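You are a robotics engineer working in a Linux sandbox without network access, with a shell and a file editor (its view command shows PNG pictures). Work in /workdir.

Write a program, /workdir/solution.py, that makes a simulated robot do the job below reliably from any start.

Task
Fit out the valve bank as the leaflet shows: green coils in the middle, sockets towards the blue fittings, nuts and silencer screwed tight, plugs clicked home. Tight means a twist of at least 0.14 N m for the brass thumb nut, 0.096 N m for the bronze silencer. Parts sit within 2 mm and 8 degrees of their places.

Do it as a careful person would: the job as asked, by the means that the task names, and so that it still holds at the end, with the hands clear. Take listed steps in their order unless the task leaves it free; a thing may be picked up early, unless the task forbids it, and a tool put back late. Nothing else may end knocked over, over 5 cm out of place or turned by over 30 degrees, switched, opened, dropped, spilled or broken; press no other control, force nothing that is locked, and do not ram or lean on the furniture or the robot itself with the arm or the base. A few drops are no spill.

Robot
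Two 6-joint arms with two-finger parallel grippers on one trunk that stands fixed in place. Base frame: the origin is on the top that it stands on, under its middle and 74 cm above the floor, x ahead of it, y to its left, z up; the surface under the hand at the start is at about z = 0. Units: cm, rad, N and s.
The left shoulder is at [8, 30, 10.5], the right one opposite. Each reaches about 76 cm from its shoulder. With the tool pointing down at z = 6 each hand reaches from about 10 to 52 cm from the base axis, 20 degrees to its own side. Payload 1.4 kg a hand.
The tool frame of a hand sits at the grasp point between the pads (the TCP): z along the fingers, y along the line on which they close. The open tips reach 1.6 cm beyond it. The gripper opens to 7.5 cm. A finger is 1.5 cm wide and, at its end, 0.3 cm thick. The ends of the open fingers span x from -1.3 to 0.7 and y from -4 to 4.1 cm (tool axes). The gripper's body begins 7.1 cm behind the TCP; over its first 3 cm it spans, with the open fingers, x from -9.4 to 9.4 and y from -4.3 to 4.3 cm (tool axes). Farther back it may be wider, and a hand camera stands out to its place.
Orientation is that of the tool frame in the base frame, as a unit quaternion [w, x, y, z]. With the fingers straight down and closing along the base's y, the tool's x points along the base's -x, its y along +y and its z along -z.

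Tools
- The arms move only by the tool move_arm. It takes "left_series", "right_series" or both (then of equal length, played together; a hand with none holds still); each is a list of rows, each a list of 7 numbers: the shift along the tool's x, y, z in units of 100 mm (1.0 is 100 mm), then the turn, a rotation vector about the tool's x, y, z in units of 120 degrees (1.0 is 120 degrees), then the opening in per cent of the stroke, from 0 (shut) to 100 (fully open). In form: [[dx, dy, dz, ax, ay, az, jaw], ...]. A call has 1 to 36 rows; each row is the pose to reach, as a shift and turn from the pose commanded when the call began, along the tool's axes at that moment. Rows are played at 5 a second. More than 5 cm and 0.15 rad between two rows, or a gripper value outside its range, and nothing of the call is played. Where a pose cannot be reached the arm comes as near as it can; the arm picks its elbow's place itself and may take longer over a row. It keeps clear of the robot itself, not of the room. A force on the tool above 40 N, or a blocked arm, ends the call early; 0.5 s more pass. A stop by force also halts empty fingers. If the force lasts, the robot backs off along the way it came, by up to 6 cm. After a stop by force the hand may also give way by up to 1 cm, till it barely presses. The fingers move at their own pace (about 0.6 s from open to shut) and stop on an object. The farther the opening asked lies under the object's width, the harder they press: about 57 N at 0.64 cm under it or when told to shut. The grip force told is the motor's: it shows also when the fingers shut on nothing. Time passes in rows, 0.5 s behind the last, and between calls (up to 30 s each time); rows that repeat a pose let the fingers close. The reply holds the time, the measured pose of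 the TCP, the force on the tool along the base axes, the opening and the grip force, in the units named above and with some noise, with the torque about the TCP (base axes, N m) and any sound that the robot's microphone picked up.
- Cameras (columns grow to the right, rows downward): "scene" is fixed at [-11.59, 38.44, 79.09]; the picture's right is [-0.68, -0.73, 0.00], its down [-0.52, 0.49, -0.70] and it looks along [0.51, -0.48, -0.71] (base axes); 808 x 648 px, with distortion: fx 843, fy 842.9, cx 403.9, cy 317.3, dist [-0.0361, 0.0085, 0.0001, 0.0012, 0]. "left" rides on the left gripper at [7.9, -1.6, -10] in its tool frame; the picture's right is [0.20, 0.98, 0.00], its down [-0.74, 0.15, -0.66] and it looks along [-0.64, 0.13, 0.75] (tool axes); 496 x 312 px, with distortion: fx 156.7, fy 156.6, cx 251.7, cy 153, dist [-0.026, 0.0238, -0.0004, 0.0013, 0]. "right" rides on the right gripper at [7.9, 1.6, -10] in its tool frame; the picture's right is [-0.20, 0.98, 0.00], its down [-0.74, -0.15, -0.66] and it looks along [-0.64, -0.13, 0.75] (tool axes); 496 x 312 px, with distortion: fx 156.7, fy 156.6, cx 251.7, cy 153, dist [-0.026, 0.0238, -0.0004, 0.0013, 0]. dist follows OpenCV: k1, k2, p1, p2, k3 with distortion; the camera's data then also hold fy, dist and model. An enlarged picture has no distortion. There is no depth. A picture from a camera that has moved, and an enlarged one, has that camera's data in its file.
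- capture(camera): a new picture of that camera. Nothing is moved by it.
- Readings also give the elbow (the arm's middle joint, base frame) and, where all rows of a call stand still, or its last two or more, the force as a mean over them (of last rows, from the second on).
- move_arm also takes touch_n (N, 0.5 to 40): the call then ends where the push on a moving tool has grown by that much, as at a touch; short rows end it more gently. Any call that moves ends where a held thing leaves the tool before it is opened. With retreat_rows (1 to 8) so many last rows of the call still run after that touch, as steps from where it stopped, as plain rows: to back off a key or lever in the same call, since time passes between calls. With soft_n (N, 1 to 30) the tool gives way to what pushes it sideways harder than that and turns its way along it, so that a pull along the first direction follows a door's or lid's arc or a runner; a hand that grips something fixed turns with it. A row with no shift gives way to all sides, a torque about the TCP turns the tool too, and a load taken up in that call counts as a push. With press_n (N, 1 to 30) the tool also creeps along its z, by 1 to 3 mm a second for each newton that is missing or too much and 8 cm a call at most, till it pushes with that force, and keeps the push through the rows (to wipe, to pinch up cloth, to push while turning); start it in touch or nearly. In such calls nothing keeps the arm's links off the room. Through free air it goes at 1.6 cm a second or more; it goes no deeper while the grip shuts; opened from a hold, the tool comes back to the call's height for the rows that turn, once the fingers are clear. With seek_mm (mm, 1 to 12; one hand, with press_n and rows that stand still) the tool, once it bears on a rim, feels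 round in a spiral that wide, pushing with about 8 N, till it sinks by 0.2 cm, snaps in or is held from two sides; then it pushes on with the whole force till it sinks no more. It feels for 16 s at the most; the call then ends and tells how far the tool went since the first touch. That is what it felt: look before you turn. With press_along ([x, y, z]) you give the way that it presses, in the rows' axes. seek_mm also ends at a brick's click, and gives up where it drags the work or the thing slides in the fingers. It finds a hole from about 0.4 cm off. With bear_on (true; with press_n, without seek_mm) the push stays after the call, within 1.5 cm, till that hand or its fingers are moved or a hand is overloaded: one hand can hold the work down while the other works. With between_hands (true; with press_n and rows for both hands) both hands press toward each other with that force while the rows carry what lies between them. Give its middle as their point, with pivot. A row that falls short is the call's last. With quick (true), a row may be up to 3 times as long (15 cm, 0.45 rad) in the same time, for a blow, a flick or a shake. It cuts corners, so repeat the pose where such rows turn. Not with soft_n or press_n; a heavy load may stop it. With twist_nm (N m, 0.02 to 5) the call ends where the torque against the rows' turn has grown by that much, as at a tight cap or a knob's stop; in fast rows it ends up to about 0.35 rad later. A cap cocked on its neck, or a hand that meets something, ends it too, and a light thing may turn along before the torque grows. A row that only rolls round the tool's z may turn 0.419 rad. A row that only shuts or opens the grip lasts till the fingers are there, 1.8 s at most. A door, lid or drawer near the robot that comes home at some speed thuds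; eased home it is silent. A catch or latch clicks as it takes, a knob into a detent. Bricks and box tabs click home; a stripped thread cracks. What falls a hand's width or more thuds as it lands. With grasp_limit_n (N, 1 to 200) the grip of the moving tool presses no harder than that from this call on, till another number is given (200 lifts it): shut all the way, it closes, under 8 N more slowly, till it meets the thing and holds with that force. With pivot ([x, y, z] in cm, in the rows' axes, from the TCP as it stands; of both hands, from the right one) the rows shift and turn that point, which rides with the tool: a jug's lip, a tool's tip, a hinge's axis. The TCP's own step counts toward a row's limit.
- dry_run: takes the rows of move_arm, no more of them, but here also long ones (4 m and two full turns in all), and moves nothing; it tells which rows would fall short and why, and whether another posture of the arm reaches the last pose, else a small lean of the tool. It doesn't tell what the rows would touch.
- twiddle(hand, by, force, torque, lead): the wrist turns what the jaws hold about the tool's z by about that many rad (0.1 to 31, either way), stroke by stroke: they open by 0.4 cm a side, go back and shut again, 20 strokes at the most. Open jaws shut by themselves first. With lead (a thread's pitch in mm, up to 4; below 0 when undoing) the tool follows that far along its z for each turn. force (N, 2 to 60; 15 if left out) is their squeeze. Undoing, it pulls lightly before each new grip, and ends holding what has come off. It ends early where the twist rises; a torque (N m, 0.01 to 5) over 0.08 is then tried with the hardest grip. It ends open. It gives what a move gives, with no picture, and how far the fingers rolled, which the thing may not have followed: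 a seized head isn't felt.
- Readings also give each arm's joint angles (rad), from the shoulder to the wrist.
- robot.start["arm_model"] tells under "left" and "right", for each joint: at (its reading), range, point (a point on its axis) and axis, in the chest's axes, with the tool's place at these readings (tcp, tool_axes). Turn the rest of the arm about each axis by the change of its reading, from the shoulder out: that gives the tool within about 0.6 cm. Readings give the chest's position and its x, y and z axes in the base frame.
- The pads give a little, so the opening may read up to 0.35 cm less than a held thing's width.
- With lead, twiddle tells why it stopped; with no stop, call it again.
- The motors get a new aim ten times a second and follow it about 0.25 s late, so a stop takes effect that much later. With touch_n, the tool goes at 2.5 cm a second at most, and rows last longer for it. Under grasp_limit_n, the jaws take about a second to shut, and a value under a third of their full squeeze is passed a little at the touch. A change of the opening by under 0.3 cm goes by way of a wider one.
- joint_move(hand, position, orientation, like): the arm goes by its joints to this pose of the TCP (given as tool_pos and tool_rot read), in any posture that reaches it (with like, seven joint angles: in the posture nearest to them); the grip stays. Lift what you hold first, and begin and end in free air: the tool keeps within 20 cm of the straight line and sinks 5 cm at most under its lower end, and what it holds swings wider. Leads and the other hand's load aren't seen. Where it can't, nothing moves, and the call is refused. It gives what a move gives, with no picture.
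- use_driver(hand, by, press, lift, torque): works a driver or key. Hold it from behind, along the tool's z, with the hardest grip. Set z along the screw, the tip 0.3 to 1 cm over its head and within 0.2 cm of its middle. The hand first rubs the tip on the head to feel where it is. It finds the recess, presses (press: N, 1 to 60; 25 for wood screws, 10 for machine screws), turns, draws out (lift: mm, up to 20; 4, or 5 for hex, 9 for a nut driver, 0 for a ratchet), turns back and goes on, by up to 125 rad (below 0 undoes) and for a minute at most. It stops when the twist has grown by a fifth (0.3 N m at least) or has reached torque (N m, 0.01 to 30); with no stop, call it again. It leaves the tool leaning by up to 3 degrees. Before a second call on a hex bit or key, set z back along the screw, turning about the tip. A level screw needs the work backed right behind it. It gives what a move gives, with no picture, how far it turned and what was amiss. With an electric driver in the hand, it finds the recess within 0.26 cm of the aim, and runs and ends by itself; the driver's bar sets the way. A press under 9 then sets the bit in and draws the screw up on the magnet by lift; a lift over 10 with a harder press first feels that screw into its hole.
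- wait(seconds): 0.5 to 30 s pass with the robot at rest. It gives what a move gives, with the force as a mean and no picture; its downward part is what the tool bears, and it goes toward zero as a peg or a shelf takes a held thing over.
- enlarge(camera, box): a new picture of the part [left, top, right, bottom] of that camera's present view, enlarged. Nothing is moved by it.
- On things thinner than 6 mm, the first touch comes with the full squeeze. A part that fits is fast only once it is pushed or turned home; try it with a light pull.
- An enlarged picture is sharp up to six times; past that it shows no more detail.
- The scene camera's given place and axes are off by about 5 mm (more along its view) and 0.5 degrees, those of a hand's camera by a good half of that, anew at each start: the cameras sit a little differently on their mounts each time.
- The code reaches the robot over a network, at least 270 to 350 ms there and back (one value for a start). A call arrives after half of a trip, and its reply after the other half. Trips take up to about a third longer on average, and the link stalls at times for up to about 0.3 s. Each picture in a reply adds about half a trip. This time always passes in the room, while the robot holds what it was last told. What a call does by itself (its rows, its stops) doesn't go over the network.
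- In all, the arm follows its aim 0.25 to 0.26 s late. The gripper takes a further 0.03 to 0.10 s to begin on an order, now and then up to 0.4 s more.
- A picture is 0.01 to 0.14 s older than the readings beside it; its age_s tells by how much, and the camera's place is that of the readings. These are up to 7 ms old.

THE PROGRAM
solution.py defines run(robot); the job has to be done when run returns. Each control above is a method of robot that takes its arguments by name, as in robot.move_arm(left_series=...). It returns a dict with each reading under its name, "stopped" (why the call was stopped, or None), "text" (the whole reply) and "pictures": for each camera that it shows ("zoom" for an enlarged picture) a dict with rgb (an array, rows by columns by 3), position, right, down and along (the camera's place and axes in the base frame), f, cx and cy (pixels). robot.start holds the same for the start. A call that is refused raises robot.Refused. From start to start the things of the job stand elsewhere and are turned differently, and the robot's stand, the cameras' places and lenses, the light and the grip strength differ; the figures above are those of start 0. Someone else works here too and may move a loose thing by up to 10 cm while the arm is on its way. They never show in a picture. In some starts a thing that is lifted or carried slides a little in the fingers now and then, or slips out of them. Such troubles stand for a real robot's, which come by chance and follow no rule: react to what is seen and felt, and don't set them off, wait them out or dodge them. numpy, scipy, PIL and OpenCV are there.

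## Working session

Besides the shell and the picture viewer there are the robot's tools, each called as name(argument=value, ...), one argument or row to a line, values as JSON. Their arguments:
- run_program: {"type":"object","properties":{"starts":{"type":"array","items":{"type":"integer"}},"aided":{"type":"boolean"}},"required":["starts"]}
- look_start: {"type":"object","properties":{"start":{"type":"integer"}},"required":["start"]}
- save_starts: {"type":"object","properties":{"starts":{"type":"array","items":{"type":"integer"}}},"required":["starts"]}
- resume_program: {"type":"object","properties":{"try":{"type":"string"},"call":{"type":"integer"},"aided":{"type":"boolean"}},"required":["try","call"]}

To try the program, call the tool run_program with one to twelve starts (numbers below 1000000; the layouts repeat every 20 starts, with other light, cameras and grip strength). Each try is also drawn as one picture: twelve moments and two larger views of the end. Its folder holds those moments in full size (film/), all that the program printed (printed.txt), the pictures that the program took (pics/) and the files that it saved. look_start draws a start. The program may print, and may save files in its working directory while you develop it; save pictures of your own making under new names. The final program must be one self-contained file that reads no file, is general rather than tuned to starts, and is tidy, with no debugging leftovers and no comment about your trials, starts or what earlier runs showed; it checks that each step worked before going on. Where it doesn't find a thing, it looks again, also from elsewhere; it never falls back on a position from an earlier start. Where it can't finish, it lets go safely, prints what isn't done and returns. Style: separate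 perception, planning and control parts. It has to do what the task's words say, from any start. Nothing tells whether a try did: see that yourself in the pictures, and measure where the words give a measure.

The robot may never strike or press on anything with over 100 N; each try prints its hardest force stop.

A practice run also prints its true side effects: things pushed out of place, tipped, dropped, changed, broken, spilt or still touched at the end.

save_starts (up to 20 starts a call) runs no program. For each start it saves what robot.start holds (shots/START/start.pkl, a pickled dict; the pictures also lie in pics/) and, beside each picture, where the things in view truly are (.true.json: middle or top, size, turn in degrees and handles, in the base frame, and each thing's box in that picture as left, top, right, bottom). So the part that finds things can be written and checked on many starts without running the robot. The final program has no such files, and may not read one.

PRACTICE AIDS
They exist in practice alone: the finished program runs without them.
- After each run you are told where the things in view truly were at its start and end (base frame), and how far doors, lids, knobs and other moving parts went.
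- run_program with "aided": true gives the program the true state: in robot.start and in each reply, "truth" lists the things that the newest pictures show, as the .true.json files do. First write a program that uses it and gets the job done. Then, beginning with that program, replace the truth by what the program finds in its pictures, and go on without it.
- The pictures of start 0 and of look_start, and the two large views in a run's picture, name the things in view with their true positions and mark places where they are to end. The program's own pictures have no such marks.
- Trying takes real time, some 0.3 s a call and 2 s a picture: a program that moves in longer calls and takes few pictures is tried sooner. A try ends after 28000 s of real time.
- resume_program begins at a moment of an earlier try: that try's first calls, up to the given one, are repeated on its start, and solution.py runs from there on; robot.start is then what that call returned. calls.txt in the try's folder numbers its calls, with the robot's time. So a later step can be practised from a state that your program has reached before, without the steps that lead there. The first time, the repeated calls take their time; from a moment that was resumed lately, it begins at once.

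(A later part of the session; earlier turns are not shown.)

run_program(
  starts=[0,2,4,10,13,16,17,19],
  aided=true,
)

```text
start 0: the program ran to its end; ended at 18 s after 26 calls; force stops 0; side effects: none; picture: runs/008_start0/film.png
truly, at the start (base frame, cm): black valve coil middle [29.9, 11.0, 3.0], turned -90.0 degrees; green valve coil middle [29.9, 17.5, 3.0], turned -90.0 degrees; green valve coil middle [39.8, 11.2, 3.0], turned 15.0 degrees; black valve coil middle [41.4, 17.5, 3.0], turned -90.0 degrees; brass thumb nut middle [37.6, -10.0, 2.2], turned 94.0 degrees; brass thumb nut middle [20.0, -23.8, 0.7], turned 127.0 degrees; brass thumb nut middle [37.5, -22.4, 2.2], turned 103.0 degrees; brass thumb nut middle [41.6, -33.3, 2.2], turned 53.0 degrees; orange indicator plug middle [30.2, -26.5, 3.2], turned 116.0 degrees; orange indicator plug middle [48.5, -17.7, 3.2], turned 26.0 degrees; orange indicator plug middle [51.6, -26.3, 1.1], turned -30.0 degrees; orange indicator plug middle [19.2, -30.2, 1.7], turned 159.0 degrees; bronze silencer middle [23.4, -28.0, 3.3], turned 152.0 degrees; blue work shirt middle [32.6, 38.8, 4.4], its own corners (two of the hem, then the upper outer ends) [[23.3, 38.0, 0.3], [33.6, 40.5, 0.2], [24.5, 26.4, 1.2], [25.8, 44.7, 0.1]], the middle of its top edge [43.4, 35.6, 0.5], 12% lying open; grey work shirt middle [33.8, -52.1, 4.6], its own corners (two of the hem, then the upper outer ends) [[43.3, -56.3, 0.2], [40.4, -54.5, 0.2], [43.5, -48.2, 3.1], [43.3, -49.4, 0.4]], the middle of its top edge [28.0, -49.9, 8.0], 12% lying open; valve board middle [35.9, -7.5, 1.4], turned -90.0 degrees
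truly, at the end (base frame, cm): black valve coil middle [29.9, 11.0, 3.0], turned -90.0 degrees; green valve coil middle [29.9, 17.5, 3.0], turned -90.0 degrees; green valve coil middle [39.8, 11.2, 3.0], turned 15.0 degrees; black valve coil middle [41.4, 17.5, 3.0], turned -90.0 degrees; brass thumb nut middle [37.6, -10.0, 2.2], turned 94.0 degrees; brass thumb nut middle [20.0, -23.8, 0.7], turned 127.0 degrees; brass thumb nut middle [37.5, -22.4, 2.2], turned 103.0 degrees; brass thumb nut middle [41.6, -33.3, 2.2], turned 53.0 degrees; orange indicator plug middle [30.2, -26.5, 3.2], turned 116.0 degrees; orange indicator plug middle [48.5, -17.7, 3.2], turned 26.0 degrees; orange indicator plug middle [51.6, -26.3, 1.1], turned -30.0 degrees; orange indicator plug middle [19.2, -30.2, 1.7], turned 159.0 degrees; bronze silencer middle [23.4, -28.0, 3.3], turned 152.0 degrees; valve manifold middle [29.7, -7.5, 4.8], turned -90.0 degrees; valve board middle [35.9, -7.5, 1.4], turned -90.0 degrees; grey work shirt middle [33.8, -52.1, 4.6], its own corners (two of the hem, then the upper outer ends) [[43.3, -56.3, 0.2], [40.4, -54.5, 0.2], [43.5, -48.2, 3.1], [43.3, -49.4, 0.4]], the middle of its top edge [28.0, -49.9, 8.0], 12% lying open

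start 2: the program ran to its end; ended at 20 s after 26 calls; force stops 0; side effects: none; picture: runs/008_start2/film.png
truly, at the start (base frame, cm): black valve coil middle [24.9, 16.0, 3.0], turned -90.0 degrees; green valve coil middle [16.0, 24.2, 1.5], turned -2.0 degrees; green valve coil middle [40.6, 15.9, 3.0], turned 149.0 degrees; black valve coil middle [43.4, 28.6, 1.5], turned 71.0 degrees; brass thumb nut middle [39.6, -16.6, 2.2], turned -141.0 degrees; brass thumb nut middle [32.6, 22.2, 2.2], turned 140.0 degrees; brass thumb nut middle [41.3, -9.6, 2.2], turned 148.0 degrees; brass thumb nut middle [35.4, 4.5, 2.2], turned 117.0 degrees; orange indicator plug middle [36.1, -27.2, 3.2], turned 121.0 degrees; orange indicator plug middle [18.3, -22.0, 3.2], turned -48.0 degrees; orange indicator plug middle [19.6, -33.8, 1.1], turned -175.0 degrees; orange indicator plug middle [42.8, -28.0, 3.2], turned 170.0 degrees; bronze silencer middle [26.2, -21.0, 3.3], turned -83.0 degrees; blue work shirt middle [27.6, 43.8, 4.4], its own corners (two of the hem, then the upper outer ends) [[18.3, 43.0, 0.3], [28.6, 45.5, 0.2], [19.5, 31.4, 1.2], [20.8, 49.7, 0.1]], the middle of its top edge [38.4, 40.6, 0.5], 12% lying open; grey work shirt middle [28.8, -47.1, 4.6], its own corners (two of the hem, then the upper outer ends) [[38.3, -51.3, 0.2], [35.4, -49.5, 0.2], [38.5, -43.2, 3.1], [38.3, -44.4, 0.4]], the middle of its top edge [23.0, -44.9, 8.0], 12% lying open; valve leaflet middle [56.8, -6.9, 13.3], turned -89.0 degrees
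truly, at the end (base frame, cm): black valve coil middle [24.9, 16.0, 3.0], turned -90.0 degrees; green valve coil middle [16.0, 24.2, 1.5], turned -2.0 degrees; green valve coil middle [40.6, 15.9, 3.0], turned 149.0 degrees; black valve coil middle [43.4, 28.6, 1.5], turned 71.0 degrees; brass thumb nut middle [39.6, -16.6, 2.2], turned -141.0 degrees; brass thumb nut middle [32.6, 22.2, 2.2], turned 140.0 degrees; brass thumb nut middle [41.3, -9.6, 2.2], turned 148.0 degrees; brass thumb nut middle [35.4, 4.5, 2.2], turned 117.0 degrees; orange indicator plug middle [36.1, -27.2, 3.2], turned 121.0 degrees; orange indicator plug middle [18.3, -22.0, 3.2], turned -48.0 degrees; orange indicator plug middle [19.6, -33.8, 1.1], turned -175.0 degrees; orange indicator plug middle [42.8, -28.0, 3.2], turned 170.0 degrees; bronze silencer middle [26.2, -21.0, 3.3], turned -83.0 degrees; valve manifold middle [24.7, -2.5, 4.8], turned -90.0 degrees; valve board middle [30.9, -2.5, 1.4], turned -90.0 degrees; grey work shirt middle [28.8, -47.1, 4.6], its own corners (two of the hem, then the upper outer ends) [[38.3, -51.3, 0.2], [35.4, -49.5, 0.2], [38.5, -43.2, 3.1], [38.3, -44.4, 0.4]], the middle of its top edge [23.0, -44.9, 8.0], 12% lying open

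start 4: the program ran to its end; ended at 20 s after 26 calls; force stops 0; side effects: none; picture: runs/008_start4/film.png
truly, at the start (base frame, cm): black valve coil middle [29.9, 31.0, 3.0], turned -90.0 degrees; green valve coil middle [27.6, 37.2, 3.0], turned 150.0 degrees; green valve coil middle [41.4, 31.0, 3.0], turned -90.0 degrees; black valve coil middle [41.0, 39.0, 3.0], turned -15.0 degrees; brass thumb nut middle [49.7, 17.6, 1.1], turned -90.0 degrees; brass thumb nut middle [39.1, 7.6, 2.2], turned -133.0 degrees; brass thumb nut middle [38.4, 18.7, 2.2], turned -60.0 degrees; brass thumb nut middle [20.5, -17.7, 0.7], turned 159.0 degrees; orange indicator plug middle [34.2, -9.8, 3.2], turned 72.0 degrees; orange indicator plug middle [48.3, -5.2, 3.2], turned 36.0 degrees; orange indicator plug middle [46.5, 4.9, 3.2], turned -128.0 degrees; orange indicator plug middle [43.4, -17.6, 1.1], turned -7.0 degrees; bronze silencer middle [37.3, -1.0, 3.3], turned 64.0 degrees; grey work shirt middle [33.8, -32.1, 4.6], its own corners (two of the hem, then the upper outer ends) [[43.3, -36.3, 0.2], [40.4, -34.5, 0.2], [43.5, -28.2, 3.1], [43.3, -29.4, 0.4]], the middle of its top edge [27.9, -29.9, 7.9], 12% lying open; valve board middle [35.9, 12.5, 1.4], turned -90.0 degrees; valve manifold middle [29.7, 12.5, 4.8], turned -90.0 degrees
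truly, at the end (base frame, cm): black valve coil middle [29.9, 31.0, 3.0], turned -90.0 degrees; green valve coil middle [27.6, 37.2, 3.0], turned 150.0 degrees; green valve coil middle [41.4, 31.0, 3.0], turned -90.0 degrees; black valve coil middle [41.0, 39.0, 3.0], turned -15.0 degrees; brass thumb nut middle [49.7, 17.6, 1.1], turned -90.0 degrees; brass thumb nut middle [39.1, 7.6, 2.2], turned -133.0 degrees; brass thumb nut middle [38.4, 18.7, 2.2], turned -60.0 degrees; brass thumb nut middle [20.5, -17.7, 0.7], turned 159.0 degrees; orange indicator plug middle [34.2, -9.8, 3.2], turned 72.0 degrees; orange indicator plug middle [48.3, -5.2, 3.2], turned 36.0 degrees; orange indicator plug middle [46.5, 4.9, 3.2], turned -128.0 degrees; orange indicator plug middle [43.4, -17.6, 1.1], turned -7.0 degrees; bronze silencer middle [37.3, -1.0, 3.3], turned 64.0 degrees; valve manifold middle [29.7, 12.5, 4.8], turned -90.0 degrees; valve board middle [35.9, 12.5, 1.4], turned -90.0 degrees; grey work shirt middle [33.6, -32.1, 4.5], its own corners (two of the hem, then the upper outer ends) [[43.3, -36.3, 0.2], [40.4, -34.5, 0.2], [43.5, -28.1, 3.1], [43.3, -29.5, 0.4]], the middle of its top edge [27.0, -29.8, 7.2], 13% lying open

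start 10: the program ran to its end; ended at 18 s after 26 calls; force stops 0; side effects: none; picture: runs/008_start10/film.png
truly, at the start (base frame, cm): black valve coil middle [29.9, 11.0, 3.0], turned -90.0 degrees; green valve coil middle [26.1, 17.5, 3.0], turned 104.0 degrees; green valve coil middle [45.0, 11.3, 3.0], turned -173.0 degrees; black valve coil middle [41.4, 17.5, 3.0], turned -90.0 degrees; brass thumb nut middle [52.0, 17.2, 0.7], turned 162.0 degrees; brass thumb nut middle [31.0, -24.8, 2.2], turned 168.0 degrees; brass thumb nut middle [37.3, -3.0, 2.2], turned 145.0 degrees; brass thumb nut middle [37.9, -25.0, 2.2], turned 9.0 degrees; orange indicator plug middle [41.7, -15.4, 3.2], turned -24.0 degrees; orange indicator plug middle [22.1, -38.6, 1.1], turned -34.0 degrees; orange indicator plug middle [44.6, -33.9, 3.2], turned -73.0 degrees; orange indicator plug middle [33.4, -39.2, 1.3], turned 97.0 degrees; bronze silencer middle [48.7, -26.8, 3.3], turned -30.0 degrees; blue work shirt middle [32.5, 38.8, 4.4], its own corners (two of the hem, then the upper outer ends) [[23.3, 38.0, 0.3], [33.6, 40.5, 0.2], [24.5, 26.4, 1.2], [25.8, 44.7, 0.1]], the middle of its top edge [43.4, 35.6, 0.5], 12% lying open; valve board middle [35.9, -7.5, 1.4], turned -90.0 degrees; grey work shirt middle [33.8, -52.1, 4.6], its own corners (two of the hem, then the upper outer ends) [[43.3, -56.3, 0.2], [40.4, -54.5, 0.2], [43.5, -48.1, 3.1], [43.3, -49.5, 0.4]], the middle of its top edge [28.0, -49.9, 8.0], 12% lying open
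truly, at the end (base frame, cm): black valve coil middle [29.9, 11.0, 3.0], turned -90.0 degrees; green valve coil middle [26.1, 17.5, 3.0], turned 104.0 degrees; green valve coil middle [45.0, 11.3, 3.0], turned -173.0 degrees; black valve coil middle [41.4, 17.5, 3.0], turned -90.0 degrees; brass thumb nut middle [52.0, 17.2, 0.7], turned 162.0 degrees; brass thumb nut middle [31.0, -24.8, 2.2], turned 168.0 degrees; brass thumb nut middle [37.3, -3.0, 2.2], turned 145.0 degrees; brass thumb nut middle [37.9, -25.0, 2.2], turned 9.0 degrees; orange indicator plug middle [22.1, -38.6, 1.1], turned -34.0 degrees; orange indicator plug middle [44.6, -33.9, 3.2], turned -73.0 degrees; orange indicator plug middle [33.4, -39.2, 1.3], turned 97.0 degrees; bronze silencer middle [48.7, -26.8, 3.3], turned -30.0 degrees; valve manifold middle [29.7, -7.5, 4.8], turned -90.0 degrees; valve board middle [35.9, -7.5, 1.4], turned -90.0 degrees; grey work shirt middle [33.8, -52.1, 4.6], its own corners (two of the hem, then the upper outer ends) [[43.3, -56.3, 0.2], [40.4, -54.5, 0.2], [43.5, -48.1, 3.1], [43.3, -49.5, 0.4]], the middle of its top edge [28.0, -49.9, 8.0], 12% lying open; blue work shirt middle [32.6, 38.8, 4.4], its own corners (two of the hem, then the upper outer ends) [[23.3, 38.0, 0.3], [33.6, 40.5, 0.2], [24.5, 26.4, 1.2], [25.8, 44.7, 0.1]], the middle of its top edge [43.4, 35.6, 0.5], 12% lying open

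start 13: the program ran to its end; ended at 16 s after 26 calls; force stops 0; side effects: none; picture: runs/008_start13/film.png
truly, at the start (base frame, cm): black valve coil middle [24.9, 21.0, 3.0], turned -90.0 degrees; green valve coil middle [24.9, 27.5, 3.0], turned -90.0 degrees; green valve coil middle [36.4, 21.0, 3.0], turned -90.0 degrees; black valve coil middle [34.2, 27.5, 3.0], turned -173.0 degrees; brass thumb nut middle [41.2, 13.8, 2.2], turned 34.0 degrees; brass thumb nut middle [33.4, -1.3, 2.2], turned 57.0 degrees; brass thumb nut middle [40.9, -5.1, 2.2], turned 178.0 degrees; brass thumb nut middle [34.8, -22.9, 2.2], turned 156.0 degrees; orange indicator plug middle [22.1, -27.7, 1.7], turned -3.0 degrees; orange indicator plug middle [39.2, -27.6, 1.1], turned -173.0 degrees; orange indicator plug middle [38.4, -1.4, 3.2], turned -178.0 degrees; bronze silencer middle [36.2, -27.5, 1.8], turned 125.0 degrees; grey work shirt middle [28.8, -42.1, 4.6], its own corners (two of the hem, then the upper outer ends) [[38.3, -46.3, 0.2], [35.4, -44.5, 0.2], [38.5, -38.2, 3.1], [38.3, -39.4, 0.4]], the middle of its top edge [23.0, -39.9, 8.0], 12% lying open; blue work shirt middle [27.6, 48.8, 4.4], its own corners (two of the hem, then the upper outer ends) [[18.3, 48.0, 0.3], [28.6, 50.5, 0.2], [19.5, 36.4, 1.2], [20.8, 54.7, 0.1]], the middle of its top edge [38.4, 45.6, 0.5], 12% lying open; valve board middle [30.9, 2.5, 1.4], turned -90.0 degrees; valve manifold middle [24.7, 2.5, 4.8], turned -90.0 degrees
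truly, at the end (base frame, cm): black valve coil middle [24.9, 21.0, 3.0], turned -90.0 degrees; green valve coil middle [24.9, 27.5, 3.0], turned -90.0 degrees; green valve coil middle [36.4, 21.0, 3.0], turned -90.0 degrees; black valve coil middle [34.2, 27.5, 3.0], turned -173.0 degrees; brass thumb nut middle [41.2, 13.8, 2.2], turned 34.0 degrees; brass thumb nut middle [33.4, -1.3, 2.2], turned 57.0 degrees; brass thumb nut middle [40.9, -5.1, 2.2], turned 178.0 degrees; brass thumb nut middle [34.8, -22.9, 2.2], turned 156.0 degrees; orange indicator plug middle [22.1, -27.7, 1.7], turned -3.0 degrees; orange indicator plug middle [28.7, -19.1, 3.2], turned -121.0 degrees; orange indicator plug middle [39.2, -27.6, 1.1], turned -173.0 degrees; orange indicator plug middle [38.4, -1.4, 3.2], turned -178.0 degrees; bronze silencer middle [36.2, -27.5, 1.8], turned 125.0 degrees; valve manifold middle [24.7, 2.5, 4.8], turned -90.0 degrees; valve board middle [30.9, 2.5, 1.4], turned -90.0 degrees; grey work shirt middle [28.8, -42.1, 4.6], its own corners (two of the hem, then the upper outer ends) [[38.3, -46.3, 0.2], [35.4, -44.5, 0.2], [38.5, -38.2, 3.1], [38.3, -39.4, 0.4]], the middle of its top edge [23.0, -39.9, 8.0], 12% lying open

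start 16: the program ran to its end; ended at 17 s after 26 calls; force stops 0; side effects: none; picture: runs/008_start16/film.png
truly, at the start (base frame, cm): black valve coil middle [24.9, 26.0, 3.0], turned -90.0 degrees; green valve coil middle [24.9, 32.5, 3.0], turned -90.0 degrees; green valve coil middle [36.4, 26.0, 3.0], turned -90.0 degrees; black valve coil middle [36.4, 33.9, 3.0], turned 140.0 degrees; brass thumb nut middle [35.0, 3.7, 2.2], turned 70.0 degrees; brass thumb nut middle [45.2, -6.4, 1.2], turned 164.0 degrees; brass thumb nut middle [26.2, -9.4, 2.2], turned 24.0 degrees; brass thumb nut middle [22.6, -22.2, 0.7], turned -166.0 degrees; orange indicator plug middle [41.7, -14.6, 3.2], turned 38.0 degrees; orange indicator plug middle [21.5, -14.5, 3.2], turned -54.0 degrees; orange indicator plug middle [33.2, -2.2, 3.2], turned 92.0 degrees; orange indicator plug middle [38.8, -19.2, 3.2], turned -146.0 degrees; bronze silencer middle [17.6, -21.2, 1.8], turned -97.0 degrees; grey work shirt middle [28.8, -37.1, 4.6], its own corners (two of the hem, then the upper outer ends) [[38.3, -41.3, 0.2], [35.4, -39.5, 0.2], [38.5, -33.2, 3.1], [38.3, -34.4, 0.4]], the middle of its top edge [23.0, -34.9, 8.0], 12% lying open; valve board middle [30.9, 7.5, 1.4], turned -90.0 degrees; valve manifold middle [24.7, 7.5, 4.8], turned -90.0 degrees
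truly, at the end (base frame, cm): black valve coil middle [24.9, 26.0, 3.0], turned -90.0 degrees; green valve coil middle [24.9, 32.5, 3.0], turned -90.0 degrees; green valve coil middle [36.4, 26.0, 3.0], turned -90.0 degrees; black valve coil middle [36.4, 33.9, 3.0], turned 140.0 degrees; brass thumb nut middle [35.0, 3.7, 2.2], turned 70.0 degrees; brass thumb nut middle [45.2, -6.4, 1.2], turned 164.0 degrees; brass thumb nut middle [26.2, -9.4, 2.2], turned 24.0 degrees; brass thumb nut middle [22.6, -22.2, 0.7], turned -166.0 degrees; orange indicator plug middle [41.7, -14.6, 3.2], turned 38.0 degrees; orange indicator plug middle [21.5, -14.5, 3.2], turned -54.0 degrees; orange indicator plug middle [38.8, -19.2, 3.2], turned -146.0 degrees; bronze silencer middle [17.6, -21.2, 1.8], turned -97.0 degrees; valve manifold middle [24.7, 7.5, 4.8], turned -90.0 degrees; valve board middle [30.9, 7.5, 1.4], turned -90.0 degrees; grey work shirt middle [28.8, -37.1, 4.6], its own corners (two of the hem, then the upper outer ends) [[38.3, -41.3, 0.2], [35.4, -39.5, 0.2], [38.5, -33.2, 3.1], [38.3, -34.4, 0.4]], the middle of its top edge [23.0, -34.9, 8.0], 12% lying open; blue work shirt middle [27.6, 53.8, 4.4], its own corners (two of the hem, then the upper outer ends) [[18.3, 53.0, 0.3], [28.6, 55.5, 0.2], [19.5, 41.4, 1.2], [20.8, 59.7, 0.1]], the middle of its top edge [38.4, 50.6, 0.5], 12% lying open

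start 17: the program ran to its end; ended at 18 s after 26 calls; force stops 0; side effects: none; picture: runs/008_start17/film.png
truly, at the start (base frame, cm): black valve coil middle [24.9, 16.0, 3.0], turned -90.0 degrees; green valve coil middle [23.1, 23.7, 3.0], turned -55.0 degrees; green valve coil middle [39.5, 13.3, 3.0], turned 131.0 degrees; black valve coil middle [36.4, 22.5, 3.0], turned -90.0 degrees; brass thumb nut middle [32.7, 1.1, 2.2], turned 140.0 degrees; brass thumb nut middle [33.5, -12.9, 2.2], turned 58.0 degrees; brass thumb nut middle [41.0, -25.8, 2.2], turned 79.0 degrees; brass thumb nut middle [26.1, -23.6, 2.2], turned -113.0 degrees; orange indicator plug middle [15.1, -26.4, 1.1], turned -90.0 degrees; orange indicator plug middle [33.4, -22.1, 3.2], turned -78.0 degrees; orange indicator plug middle [14.8, -20.1, 1.1], turned -88.0 degrees; orange indicator plug middle [28.9, -18.0, 3.2], turned -76.0 degrees; bronze silencer middle [46.7, -18.9, 0.9], turned -177.0 degrees; blue work shirt middle [27.6, 43.8, 4.4], its own corners (two of the hem, then the upper outer ends) [[18.3, 43.0, 0.3], [28.6, 45.5, 0.2], [19.5, 31.4, 1.2], [20.8, 49.7, 0.1]], the middle of its top edge [38.4, 40.6, 0.5], 12% lying open; grey work shirt middle [28.8, -47.1, 4.6], its own corners (two of the hem, then the upper outer ends) [[38.3, -51.3, 0.2], [35.4, -49.5, 0.2], [38.5, -43.2, 3.1], [38.3, -44.4, 0.4]], the middle of its top edge [23.0, -44.9, 8.0], 12% lying open; valve board middle [30.9, -2.5, 1.4], turned -90.0 degrees
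truly, at the end (base frame, cm): black valve coil middle [24.9, 16.0, 3.0], turned -90.0 degrees; green valve coil middle [23.1, 23.7, 3.0], turned -55.0 degrees; green valve coil middle [39.5, 13.3, 3.0], turned 131.0 degrees; black valve coil middle [36.4, 22.5, 3.0], turned -90.0 degrees; brass thumb nut middle [32.7, 1.1, 2.2], turned 140.0 degrees; brass thumb nut middle [33.5, -12.9, 2.2], turned 58.0 degrees; brass thumb nut middle [41.0, -25.8, 2.2], turned 79.0 degrees; brass thumb nut middle [26.1, -23.6, 2.2], turned -113.0 degrees; orange indicator plug middle [15.1, -26.4, 1.1], turned -90.0 degrees; orange indicator plug middle [33.4, -22.1, 3.2], turned -78.0 degrees; orange indicator plug middle [14.8, -20.1, 1.1], turned -88.0 degrees; orange indicator plug middle [28.9, -18.0, 3.2], turned -76.0 degrees; bronze silencer middle [46.7, -18.9, 0.9], turned -177.0 degrees; valve manifold middle [24.7, -2.5, 4.8], turned -90.0 degrees; valve board middle [30.9, -2.5, 1.4], turned -90.0 degrees; grey work shirt middle [28.8, -47.1, 4.6], its own corners (two of the hem, then the upper outer ends) [[38.3, -51.3, 0.2], [35.4, -49.5, 0.2], [38.5, -43.2, 3.1], [38.3, -44.4, 0.4]], the middle of its top edge [23.0, -44.9, 8.0], 12% lying open

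start 19: the program ran to its end; ended at 18 s after 26 calls; force stops 0; side effects: none; picture: runs/008_start19/film.png
truly, at the start (base frame, cm): black valve coil middle [29.9, 21.0, 3.0], turned -90.0 degrees; green valve coil middle [29.9, 27.5, 3.0], turned -90.0 degrees; green valve coil middle [41.4, 21.0, 3.0], turned -90.0 degrees; black valve coil middle [40.0, 27.4, 3.0], turned -155.0 degrees; brass thumb nut middle [48.8, 28.4, 2.2], turned 81.0 degrees; brass thumb nut middle [44.8, -10.9, 2.2], turned -67.0 degrees; brass thumb nut middle [21.1, -12.1, 0.7], turned 31.0 degrees; brass thumb nut middle [37.2, 15.0, 2.2], turned 107.0 degrees; orange indicator plug middle [33.4, -19.8, 3.2], turned 134.0 degrees; orange indicator plug middle [46.1, -17.1, 3.2], turned -169.0 degrees; orange indicator plug middle [51.4, -12.0, 1.3], turned -168.0 degrees; orange indicator plug middle [20.2, -19.1, 1.1], turned 94.0 degrees; bronze silencer middle [39.4, -10.5, 3.3], turned 131.0 degrees; grey work shirt middle [33.8, -42.1, 4.6], its own corners (two of the hem, then the upper outer ends) [[43.3, -46.3, 0.2], [40.4, -44.5, 0.2], [43.5, -38.2, 3.1], [43.3, -39.4, 0.4]], the middle of its top edge [28.0, -39.9, 8.0], 12% lying open; blue work shirt middle [32.6, 48.8, 4.4], its own corners (two of the hem, then the upper outer ends) [[23.3, 48.0, 0.3], [33.6, 50.5, 0.2], [24.5, 36.4, 1.2], [25.8, 54.7, 0.1]], the middle of its top edge [43.4, 45.6, 0.5], 12% lying open; valve board middle [35.9, 2.5, 1.4], turned -90.0 degrees
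truly, at the end (base frame, cm): black valve coil middle [29.9, 21.0, 3.0], turned -90.0 degrees; green valve coil middle [29.9, 27.5, 3.0], turned -90.0 degrees; green valve coil middle [41.4, 21.0, 3.0], turned -90.0 degrees; black valve coil middle [40.0, 27.4, 3.0], turned -155.0 degrees; brass thumb nut middle [48.8, 28.4, 2.2], turned 81.0 degrees; brass thumb nut middle [44.8, -10.9, 2.2], turned -67.0 degrees; brass thumb nut middle [21.1, -12.1, 0.7], turned 31.0 degrees; brass thumb nut middle [37.2, 15.0, 2.2], turned 107.0 degrees; orange indicator plug middle [33.4, -19.8, 3.2], turned 134.0 degrees; orange indicator plug middle [46.1, -17.1, 3.2], turned -169.0 degrees; orange indicator plug middle [51.4, -12.0, 1.3], turned -168.0 degrees; orange indicator plug middle [20.2, -19.1, 1.1], turned 94.0 degrees; bronze silencer middle [39.4, -10.5, 3.3], turned 131.0 degrees; valve manifold middle [29.7, 2.5, 4.8], turned -90.0 degrees; valve board middle [35.9, 2.5, 1.4], turned -90.0 degrees; grey work shirt middle [33.8, -42.1, 4.6], its own corners (two of the hem, then the upper outer ends) [[43.3, -46.3, 0.2], [40.4, -44.5, 0.2], [43.5, -38.2, 3.1], [43.3, -39.4, 0.4]], the middle of its top edge [28.0, -39.9, 8.0], 12% lying open
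```

```bash
cd /workdir; ls dev runs; cat dev/p0_geom.py dev/p1_shape.py dev/p2_fit.py
```

```text
dev:
an3.py
an4.py
an5.py
an6.py
an7.py
an8.py
an9.py
base.py
ex1.py
ex2.py
ex3.py
ex4.py
man.pkl
meas.py
p0_geom.py
p1_shape.py
p2_fit.py
par.py

runs:
002_start1
003_start2
004_start2
005_start8
006_start0
006_start15
006_start17
007_start14
007_start8
007_start9
008_start0
008_start10
008_start13
008_start16
008_start17
008_start19
008_start2
008_start4
"""Fits out the valve bank: four coils, four thumb nuts, four plugs and the silencer, in the leaflet's order.

The file has five parts: geometry, shapes, perception, planning and control. Lengths are in cm, angles in rad,
and a pose is a 4 x 4 matrix.
"""
import itertools

import cv2
import numpy as np
from scipy.spatial import ConvexHull
from scipy.spatial.transform import Rotation

cv2.setNumThreads(1)

# ======================================================================================================================
# Geometry
# ======================================================================================================================

DEG = np.pi / 180
X, Y, Z = np.eye(3)


def turn(vector):
    """The rotation matrix of a rotation vector."""
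    return cv2.Rodrigues(np.asarray(vector, float))[0]


def turn_vector(rotation):
    return Rotation.from_matrix(rotation).as_rotvec()


def pose(rotation=np.eye(3), place=(0, 0, 0)):
    result = np.eye(4)
    result[:3, :3], result[:3, 3] = rotation, place
    return result


def shift(x=0.0, y=0.0, z=0.0):
    return pose(place=(x, y, z))


def spin(vector):
    return pose(turn(vector))


def inverse(frame):
    return pose(frame[:3, :3].T, -frame[:3, :3].T @ frame[:3, 3])


def apply(frame, points):
    return np.asarray(points, float) @ frame[:3, :3].T + frame[:3, 3]


def nudge(frame, step):
    """The frame shifted by step[:3] and turned about its own origin by step[3:], both along the outer axes."""
    return pose(turn(step[3:]) @ frame[:3, :3], frame[:3, 3] + step[:3])


def gap(to, start):
    """The step for which nudge(start, step) is `to`."""
    return np.r_[to[:3, 3] - start[:3, 3], turn_vector(to[:3, :3] @ start[:3, :3].T)]


def norm(vector):
    return float(np.linalg.norm(vector))


def unit(vectors):
    return vectors / np.maximum(np.linalg.norm(vectors, axis=-1, keepdims=True), 1e-9)


def angle_between(a, b):
    return float(np.arccos(np.clip(unit(a) @ unit(b), -1, 1)))


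def swing(a, b):
    """The smallest rotation that takes direction a to direction b."""
    axis = np.cross(a, b)
    if norm(axis) < 1e-6:
        axis = np.cross(a, X if abs(a[0]) < 0.9 else Y)
    return turn(unit(axis) * angle_between(a, b))


def heading(direction):
    return float(np.arctan2(direction[1], direction[0]))


def wrap(angle, period=2 * np.pi):
    return (angle + period / 2) % period - period / 2


def spread(places, turns, axes=np.eye(3)):
    """The information matrix of a pose with these standard deviations (cm, degrees) along the given axes."""
    basis = np.kron(np.eye(2), axes)
    return basis @ np.diag(np.r_[np.ones(3) * places, np.ones(3) * turns * DEG] ** -2.0) @ basis.T


# ======================================================================================================================
# Shapes
# ======================================================================================================================

class Shape:
    """A rigid thing: convex solids that fill and hide, and the lines on it that a camera sees."""

    def __init__(self, spacing):
        self.spacing = spacing
        self.solids = []    # (corners, planes, colour)
        self.marks = []     # flat patches of another colour: (outline, normal, colour)
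        self.limbs = []     # samples of turned surfaces: centre, axis, radius, slope
        self.points, self.tangents = [], []

    def solid(self, corners, colour=None):
        corners = np.asarray(corners, float)
        planes = np.unique(ConvexHull(corners).equations.round(5), axis=0)
        self.solids.append((corners, planes, colour))

    def line(self, start, end, spacing=None):
        start, end = np.asarray(start, float), np.asarray(end, float)
        count = max(2, round(norm(end - start) / (spacing or self.spacing)))
        for fraction in (np.arange(count) + 1.0) / (count + 1):
            self.points.append(start + fraction * (end - start))
            self.tangents.append(unit(end - start))

    def loop(self, corners, spacing=None):
        for start, end in zip(corners, np.roll(corners, -1, axis=0)):
            self.line(start, end, spacing)

    def circle(self, radius, height, frame=np.eye(4)):
        outline = ring(radius, height, int(np.clip(round(2 * np.pi * radius / self.spacing), 12, 40)))
        self.points.extend(apply(frame, outline))
        self.tangents.extend(unit(np.cross(Z, outline)) @ frame[:3, :3].T)

    def prism(self, lower, upper, colour=None, lines="lower upper sides", spacing=None):
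        self.solid(np.vstack([lower, upper]), colour)
        if "lower" in lines:
            self.loop(lower, spacing)
        if "upper" in lines:
            self.loop(upper, spacing)
        if "sides" in lines:
            for start, end in zip(lower, upper):
                self.line(start, end, spacing)

    def turned(self, profile, colour=None, circles=(), frame=np.eye(4)):
        """A convex body of revolution about the frame's z, from its (radius, height) profile."""
        self.solid(apply(frame, np.vstack([ring(radius, height, 14) for radius, height in profile])), colour)
        for index in circles:
            self.circle(*profile[index], frame)
        for (r0, h0), (r1, h1) in zip(profile, profile[1:]):
            count = int((h1 - h0) / min(self.spacing, 0.2))
            for fraction in (np.arange(count) + 1.0) / (count + 1):
                centre = apply(frame, Z * (h0 + fraction * (h1 - h0)))
                self.limbs.append(np.r_[centre, frame[:3, 2], r0 + fraction * (r1 - r0), (r1 - r0) / (h1 - h0)])

    def finish(self):
        self.points, self.tangents = np.reshape(self.points, (-1, 3)), np.reshape(self.tangents, (-1, 3))
        self.limbs = np.reshape(self.limbs, (-1, 8))
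        self.corners = np.vstack([corners for corners, _, _ in self.solids])
        self.planes = np.vstack([planes for _, planes, _ in self.solids])
        self.firsts = np.cumsum([0] + [len(planes) for _, planes, _ in self.solids[:-1]])
        self.middle = (self.corners.min(axis=0) + self.corners.max(axis=0)) / 2
        self.radius = np.linalg.norm(self.corners - self.middle, axis=1).max()
        return self

    def outline(self, eye):
        """All line samples, with those where the turned surfaces curve away from an eye at this place."""
        centre, axis, radius, slope = self.limbs[:, :3], self.limbs[:, 3:6], self.limbs[:, 6:7], self.limbs[:, 7:]
        along = np.sum((eye - centre) * axis, axis=1, keepdims=True)
        across = eye - centre - along * axis
        cosine = np.clip((radius + slope * along) / np.linalg.norm(across, axis=1, keepdims=True), -1, 1)
        points, tangents = [self.points], [self.tangents]
        for side in (-1, 1):
            out = cosine * unit(across) + side * np.sqrt(1 - cosine ** 2) * np.cross(axis, unit(across))
            points.append(centre + radius * out * (np.abs(cosine) < 1))
            tangents.append(unit(axis + slope * out))
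        return np.vstack(points), np.vstack(tangents)

    def hides(self, eye, points, margin=-0.025):
        """Which points lie, for this eye, in or behind the solids grown by the margin."""
        room = (margin - self.planes[:, 3] - self.planes[:, :3] @ eye).astype(np.float32)
        rate = (points - eye).astype(np.float32) @ self.planes[:, :3].T.astype(np.float32)
        reach = room / np.where(np.abs(rate) < 1e-6, np.float32(1e-6), rate)
        enters = np.maximum.reduceat(np.where(rate <= -1e-6, reach, np.float32(0)), self.firsts, axis=1)
        leaves = np.minimum.reduceat(np.where(rate > -1e-6, reach, np.float32(1)), self.firsts, axis=1)
        return (np.maximum(enters, 0) < np.minimum(leaves, 1)).any(axis=1)

    def distance(self, points):
        """How far points are from the solids, at the least; negative inside."""
        heights = points @ self.planes[:, :3].T + self.planes[:, 3]
        return np.maximum.reduceat(heights, self.firsts, axis=1).min(axis=1)


def ring(radius, height, count):
    angles = np.arange(count) * 2 * np.pi / count
    return np.c_[radius * np.cos(angles), radius * np.sin(angles), np.full(count, float(height))]


def rectangle(x0, x1, y0, y1, z):
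    return np.array([[x0, y0, z], [x1, y0, z], [x1, y1, z], [x0, y1, z]], float)


def square(half, z, x=0.0, y=0.0):
    return rectangle(x - half, x + half, y - half, y + half, z)


class Picture:
    """An undistorted picture. Its camera frame has x to the right, y down and z along the view."""

    def __init__(self, data):
        self.rgb = np.asarray(data["rgb"])
        self.size = np.array(self.rgb.shape[1::-1])
        self.focal, self.centre = data["f"], np.array([data["cx"], data["cy"]], float)
        axes = Rotation.from_matrix(np.array([data["right"], data["down"], data["along"]]).T).as_matrix()
        self.camera = pose(axes, data["position"])
        self.smooth = cv2.GaussianBlur(self.rgb.astype(np.float32), (0, 0), 0.7)

    def project(self, points):
        return self.focal * points[..., :2] / np.maximum(points[..., 2:], 0.3) + self.centre

    def ray(self, pixel):
        return np.r_[(np.asarray(pixel, float) - self.centre) / self.focal, 1.0]

    def shows(self, pixels, border=2):
        return ((pixels > border) & (pixels < self.size - 1 - border)).all(axis=-1)

    def edge_profiles(self, pixels, normals, reach):
        """The contrast across lines through the pixels, for offsets from -reach to reach along the normals."""
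        offsets = np.arange(-reach - 1, reach + 2)[None, :, None]
        colours = 0
        for sideways in (-1.3, 0, 1.3):
            grid = (pixels + sideways * normals[:, ::-1] * (1, -1))[:, None] + offsets * normals[:, None]
            colours = colours + cv2.remap(self.smooth, grid.astype(np.float32), None, cv2.INTER_LINEAR,
                                          borderMode=cv2.BORDER_REPLICATE) / 3
        change = colours[:, 2:] - colours[:, :-2]
        change -= 0.55 * change.mean(axis=2, keepdims=True)
        level = colours.mean(axis=(1, 2))[:, None]
        return np.linalg.norm(change, axis=2) / (2.0 + 0.035 * level)


def seen_lines(shape, frame, hiders=()):
    """The line samples of a shape at this pose in the camera frame that nothing hides, in the shape's own frame."""
    eye = inverse(frame)[:3, 3]
    points, tangents = shape.outline(eye)
    seen = (apply(frame, points)[:, 2] > 2) & ~shape.hides(eye, points)
    for other, other_frame, margin in hiders:
        into = inverse(other_frame)
        local = apply(into @ frame, points)
        sight = unit(local - into[:3, 3])
        near = seen & (np.linalg.norm(np.cross(sight, other.middle - into[:3, 3]), axis=1) < other.radius + 2 * margin)
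        if near.any():
            seen[near] = ~other.hides(into[:3, 3], local[near], margin)
    return points[seen], tangents[seen]


def image_lines(picture, frame, points, tangents):
    """Where line samples fall in a picture: pixels, normals, and which of them it shows well enough."""
    pixels = picture.project(apply(frame, points))
    along = picture.project(apply(frame, points + 0.01 * tangents)) - pixels
    size = picture.focal * 0.01 / np.maximum(apply(frame, points)[:, 2], 0.3)
    usable = picture.shows(pixels) & (np.linalg.norm(along, axis=1) > 0.3 * size)
    return pixels, unit(along)[:, ::-1] * (1, -1), usable


def find_edges(picture, pixels, normals, sigma):
    """For each line sample the offset to the likeliest edge, and how far that edge can be trusted (0 to 1)."""
    reach = int(2.2 * sigma + 2)
    contrast = picture.edge_profiles(pixels, normals, reach)
    middle = contrast[:, 1:-1]
    peaks = (middle >= contrast[:, :-2]) & (middle > contrast[:, 2:])
    offsets = np.arange(1 - reach, reach)
    merit = peaks * middle / (middle + 2.5) * np.exp(-0.5 * (offsets / (sigma + 0.5)) ** 2)
    rows, best = np.arange(len(pixels)), merit.argmax(axis=1)
    before, peak, after = (contrast[rows, best + step] for step in range(3))
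    fine = np.clip(0.5 * (before - after) / np.minimum(before - 2 * peak + after, -1e-6), -0.5, 0.5)
    return offsets[best] + fine, peaks[rows, best] * np.clip((peak - 0.35) / 0.9, 0, 1)


class Fit:
    """A pose found from edges, with the share of the lines that have an edge under them and its information."""

    def __init__(self, frame, support=0.0, count=0, information=np.zeros((6, 6))):
        self.frame, self.support, self.count, self.information = frame, support, count, information


def fit_edges(shape, frame, pictures, prior, information, hiders=(), search=0.3):
    """Refines a pose in the camera frame so that the shape's lines lie on the edges of pictures from one place.

    The pose is drawn towards `prior` by `information`; `search` is how far off the lines may be at first (cm).
    """
    result = Fit(frame)
    for stage, share in enumerate((1, 0.7, 0.5, 0.3, 0.2, 0.1, 0.05, 0)):
        if stage % 3 == 0:
            points, tangents = seen_lines(shape, frame, hiders)
        if len(points) < 8:
            return Fit(frame)
        distance = np.median(apply(frame, points)[:, 2])
        matches = []
        for picture in pictures:
            pixels, normals, usable = image_lines(picture, frame, points, tangents)
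            if usable.any():
                sigma = float(np.clip(share * search * picture.focal / distance, 0.9, 16))
                offsets, trust = find_edges(picture, pixels[usable], normals[usable], sigma)
                edges = pixels[usable] + offsets[:, None] * normals[usable]
                matches.append((picture, points[usable], edges, normals[usable], trust, sigma))
        if not matches:
            return Fit(frame)
        for _ in range(3):
            normal, pull, hits = np.zeros((6, 6)), np.zeros(6), []
            for picture, where, edges, normals, trust, sigma in matches:
                place = apply(frame, where)
                misses = np.sum((edges - picture.project(place)) * normals, axis=1)
                slopes = np.c_[normals, -np.sum(normals * place[:, :2], axis=1) / place[:, 2]]
                slopes *= picture.focal / place[:, 2:]
                slopes = np.c_[slopes, np.cross(place - frame[:3, 3], slopes)]
                weights = trust / (1 + (misses / (0.75 * sigma)) ** 2) ** 2 / (1.0 + sigma) ** 2
                normal += slopes.T @ (slopes * weights[:, None])
                pull += slopes.T @ (weights * misses)
                hits.append(trust * np.exp(-0.5 * (misses / 0.9) ** 2))
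            frame = nudge(frame, np.linalg.solve(normal + information, pull + information @ gap(prior, frame)))
        hits = np.concatenate(hits)
        result = Fit(frame, float(hits.mean()), len(hits), normal)
    return result


def search_edges(shape, frame, picture, hiders, turn_range, roll_range, scales):
    """Poses near `frame`, best first, whose lines lie on many edges, for a camera that may point a little elsewhere."""
    points, tangents = seen_lines(shape, frame, hiders)
    _, normals, usable = image_lines(picture, frame, points, tangents)
    if usable.sum() < 20:
        return []
    keep = np.flatnonzero(usable)[::1 + usable.sum() // 350]
    place, bins = apply(frame, points[keep]), np.round(np.arctan2(*normals[keep].T[::-1]) / np.pi * 8).astype(int) % 8
    across, down = (cv2.Sobel(picture.smooth, -1, *order) / 4 for order in ((1, 0), (0, 1)))
    level = 2.0 + 0.035 * picture.smooth.mean(axis=2)
    maps = np.array([np.linalg.norm(np.cos(a) * across + np.sin(a) * down, axis=2) / level
                     for a in np.arange(8) * np.pi / 8], np.float32)
    maps = np.clip(maps - 0.5 * np.roll(maps, 4, axis=0) - 0.7, 0, 2)
    maps = np.array([cv2.GaussianBlur(one, (0, 0), 1.0) - cv2.GaussianBlur(one, (0, 0), 6) for one in maps])
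    maps[:, [0, -1]], maps[:, :, [0, -1]] = 0, 0
    step, centre, found = 1.6 / picture.focal, np.median(place, axis=0), []
    steps = np.arange(-int(turn_range / step), int(turn_range / step) + 1) * step
    pans = Rotation.from_rotvec([(a, b, 0) for a in steps for b in steps]).as_matrix().astype(np.float32)
    for roll in np.arange(-roll_range, roll_range + 1e-6, 1.5 * DEG):
        for scale in scales:
            change = pose(turn(unit(centre) * roll), centre * scale)
            moved = np.swapaxes(pans @ apply(change, place).T.astype(np.float32), 1, 2)
            pixels = np.clip(picture.project(moved) + 0.5, 0, picture.size - 1).astype(int)
            scores = maps[bins, pixels[..., 1], pixels[..., 0]].mean(axis=1)
            found.append((scores.max(), pose(pans[scores.argmax()]) @ change @ frame))
    return [frame for _, frame in sorted(found, key=lambda one: -one[0])]
```

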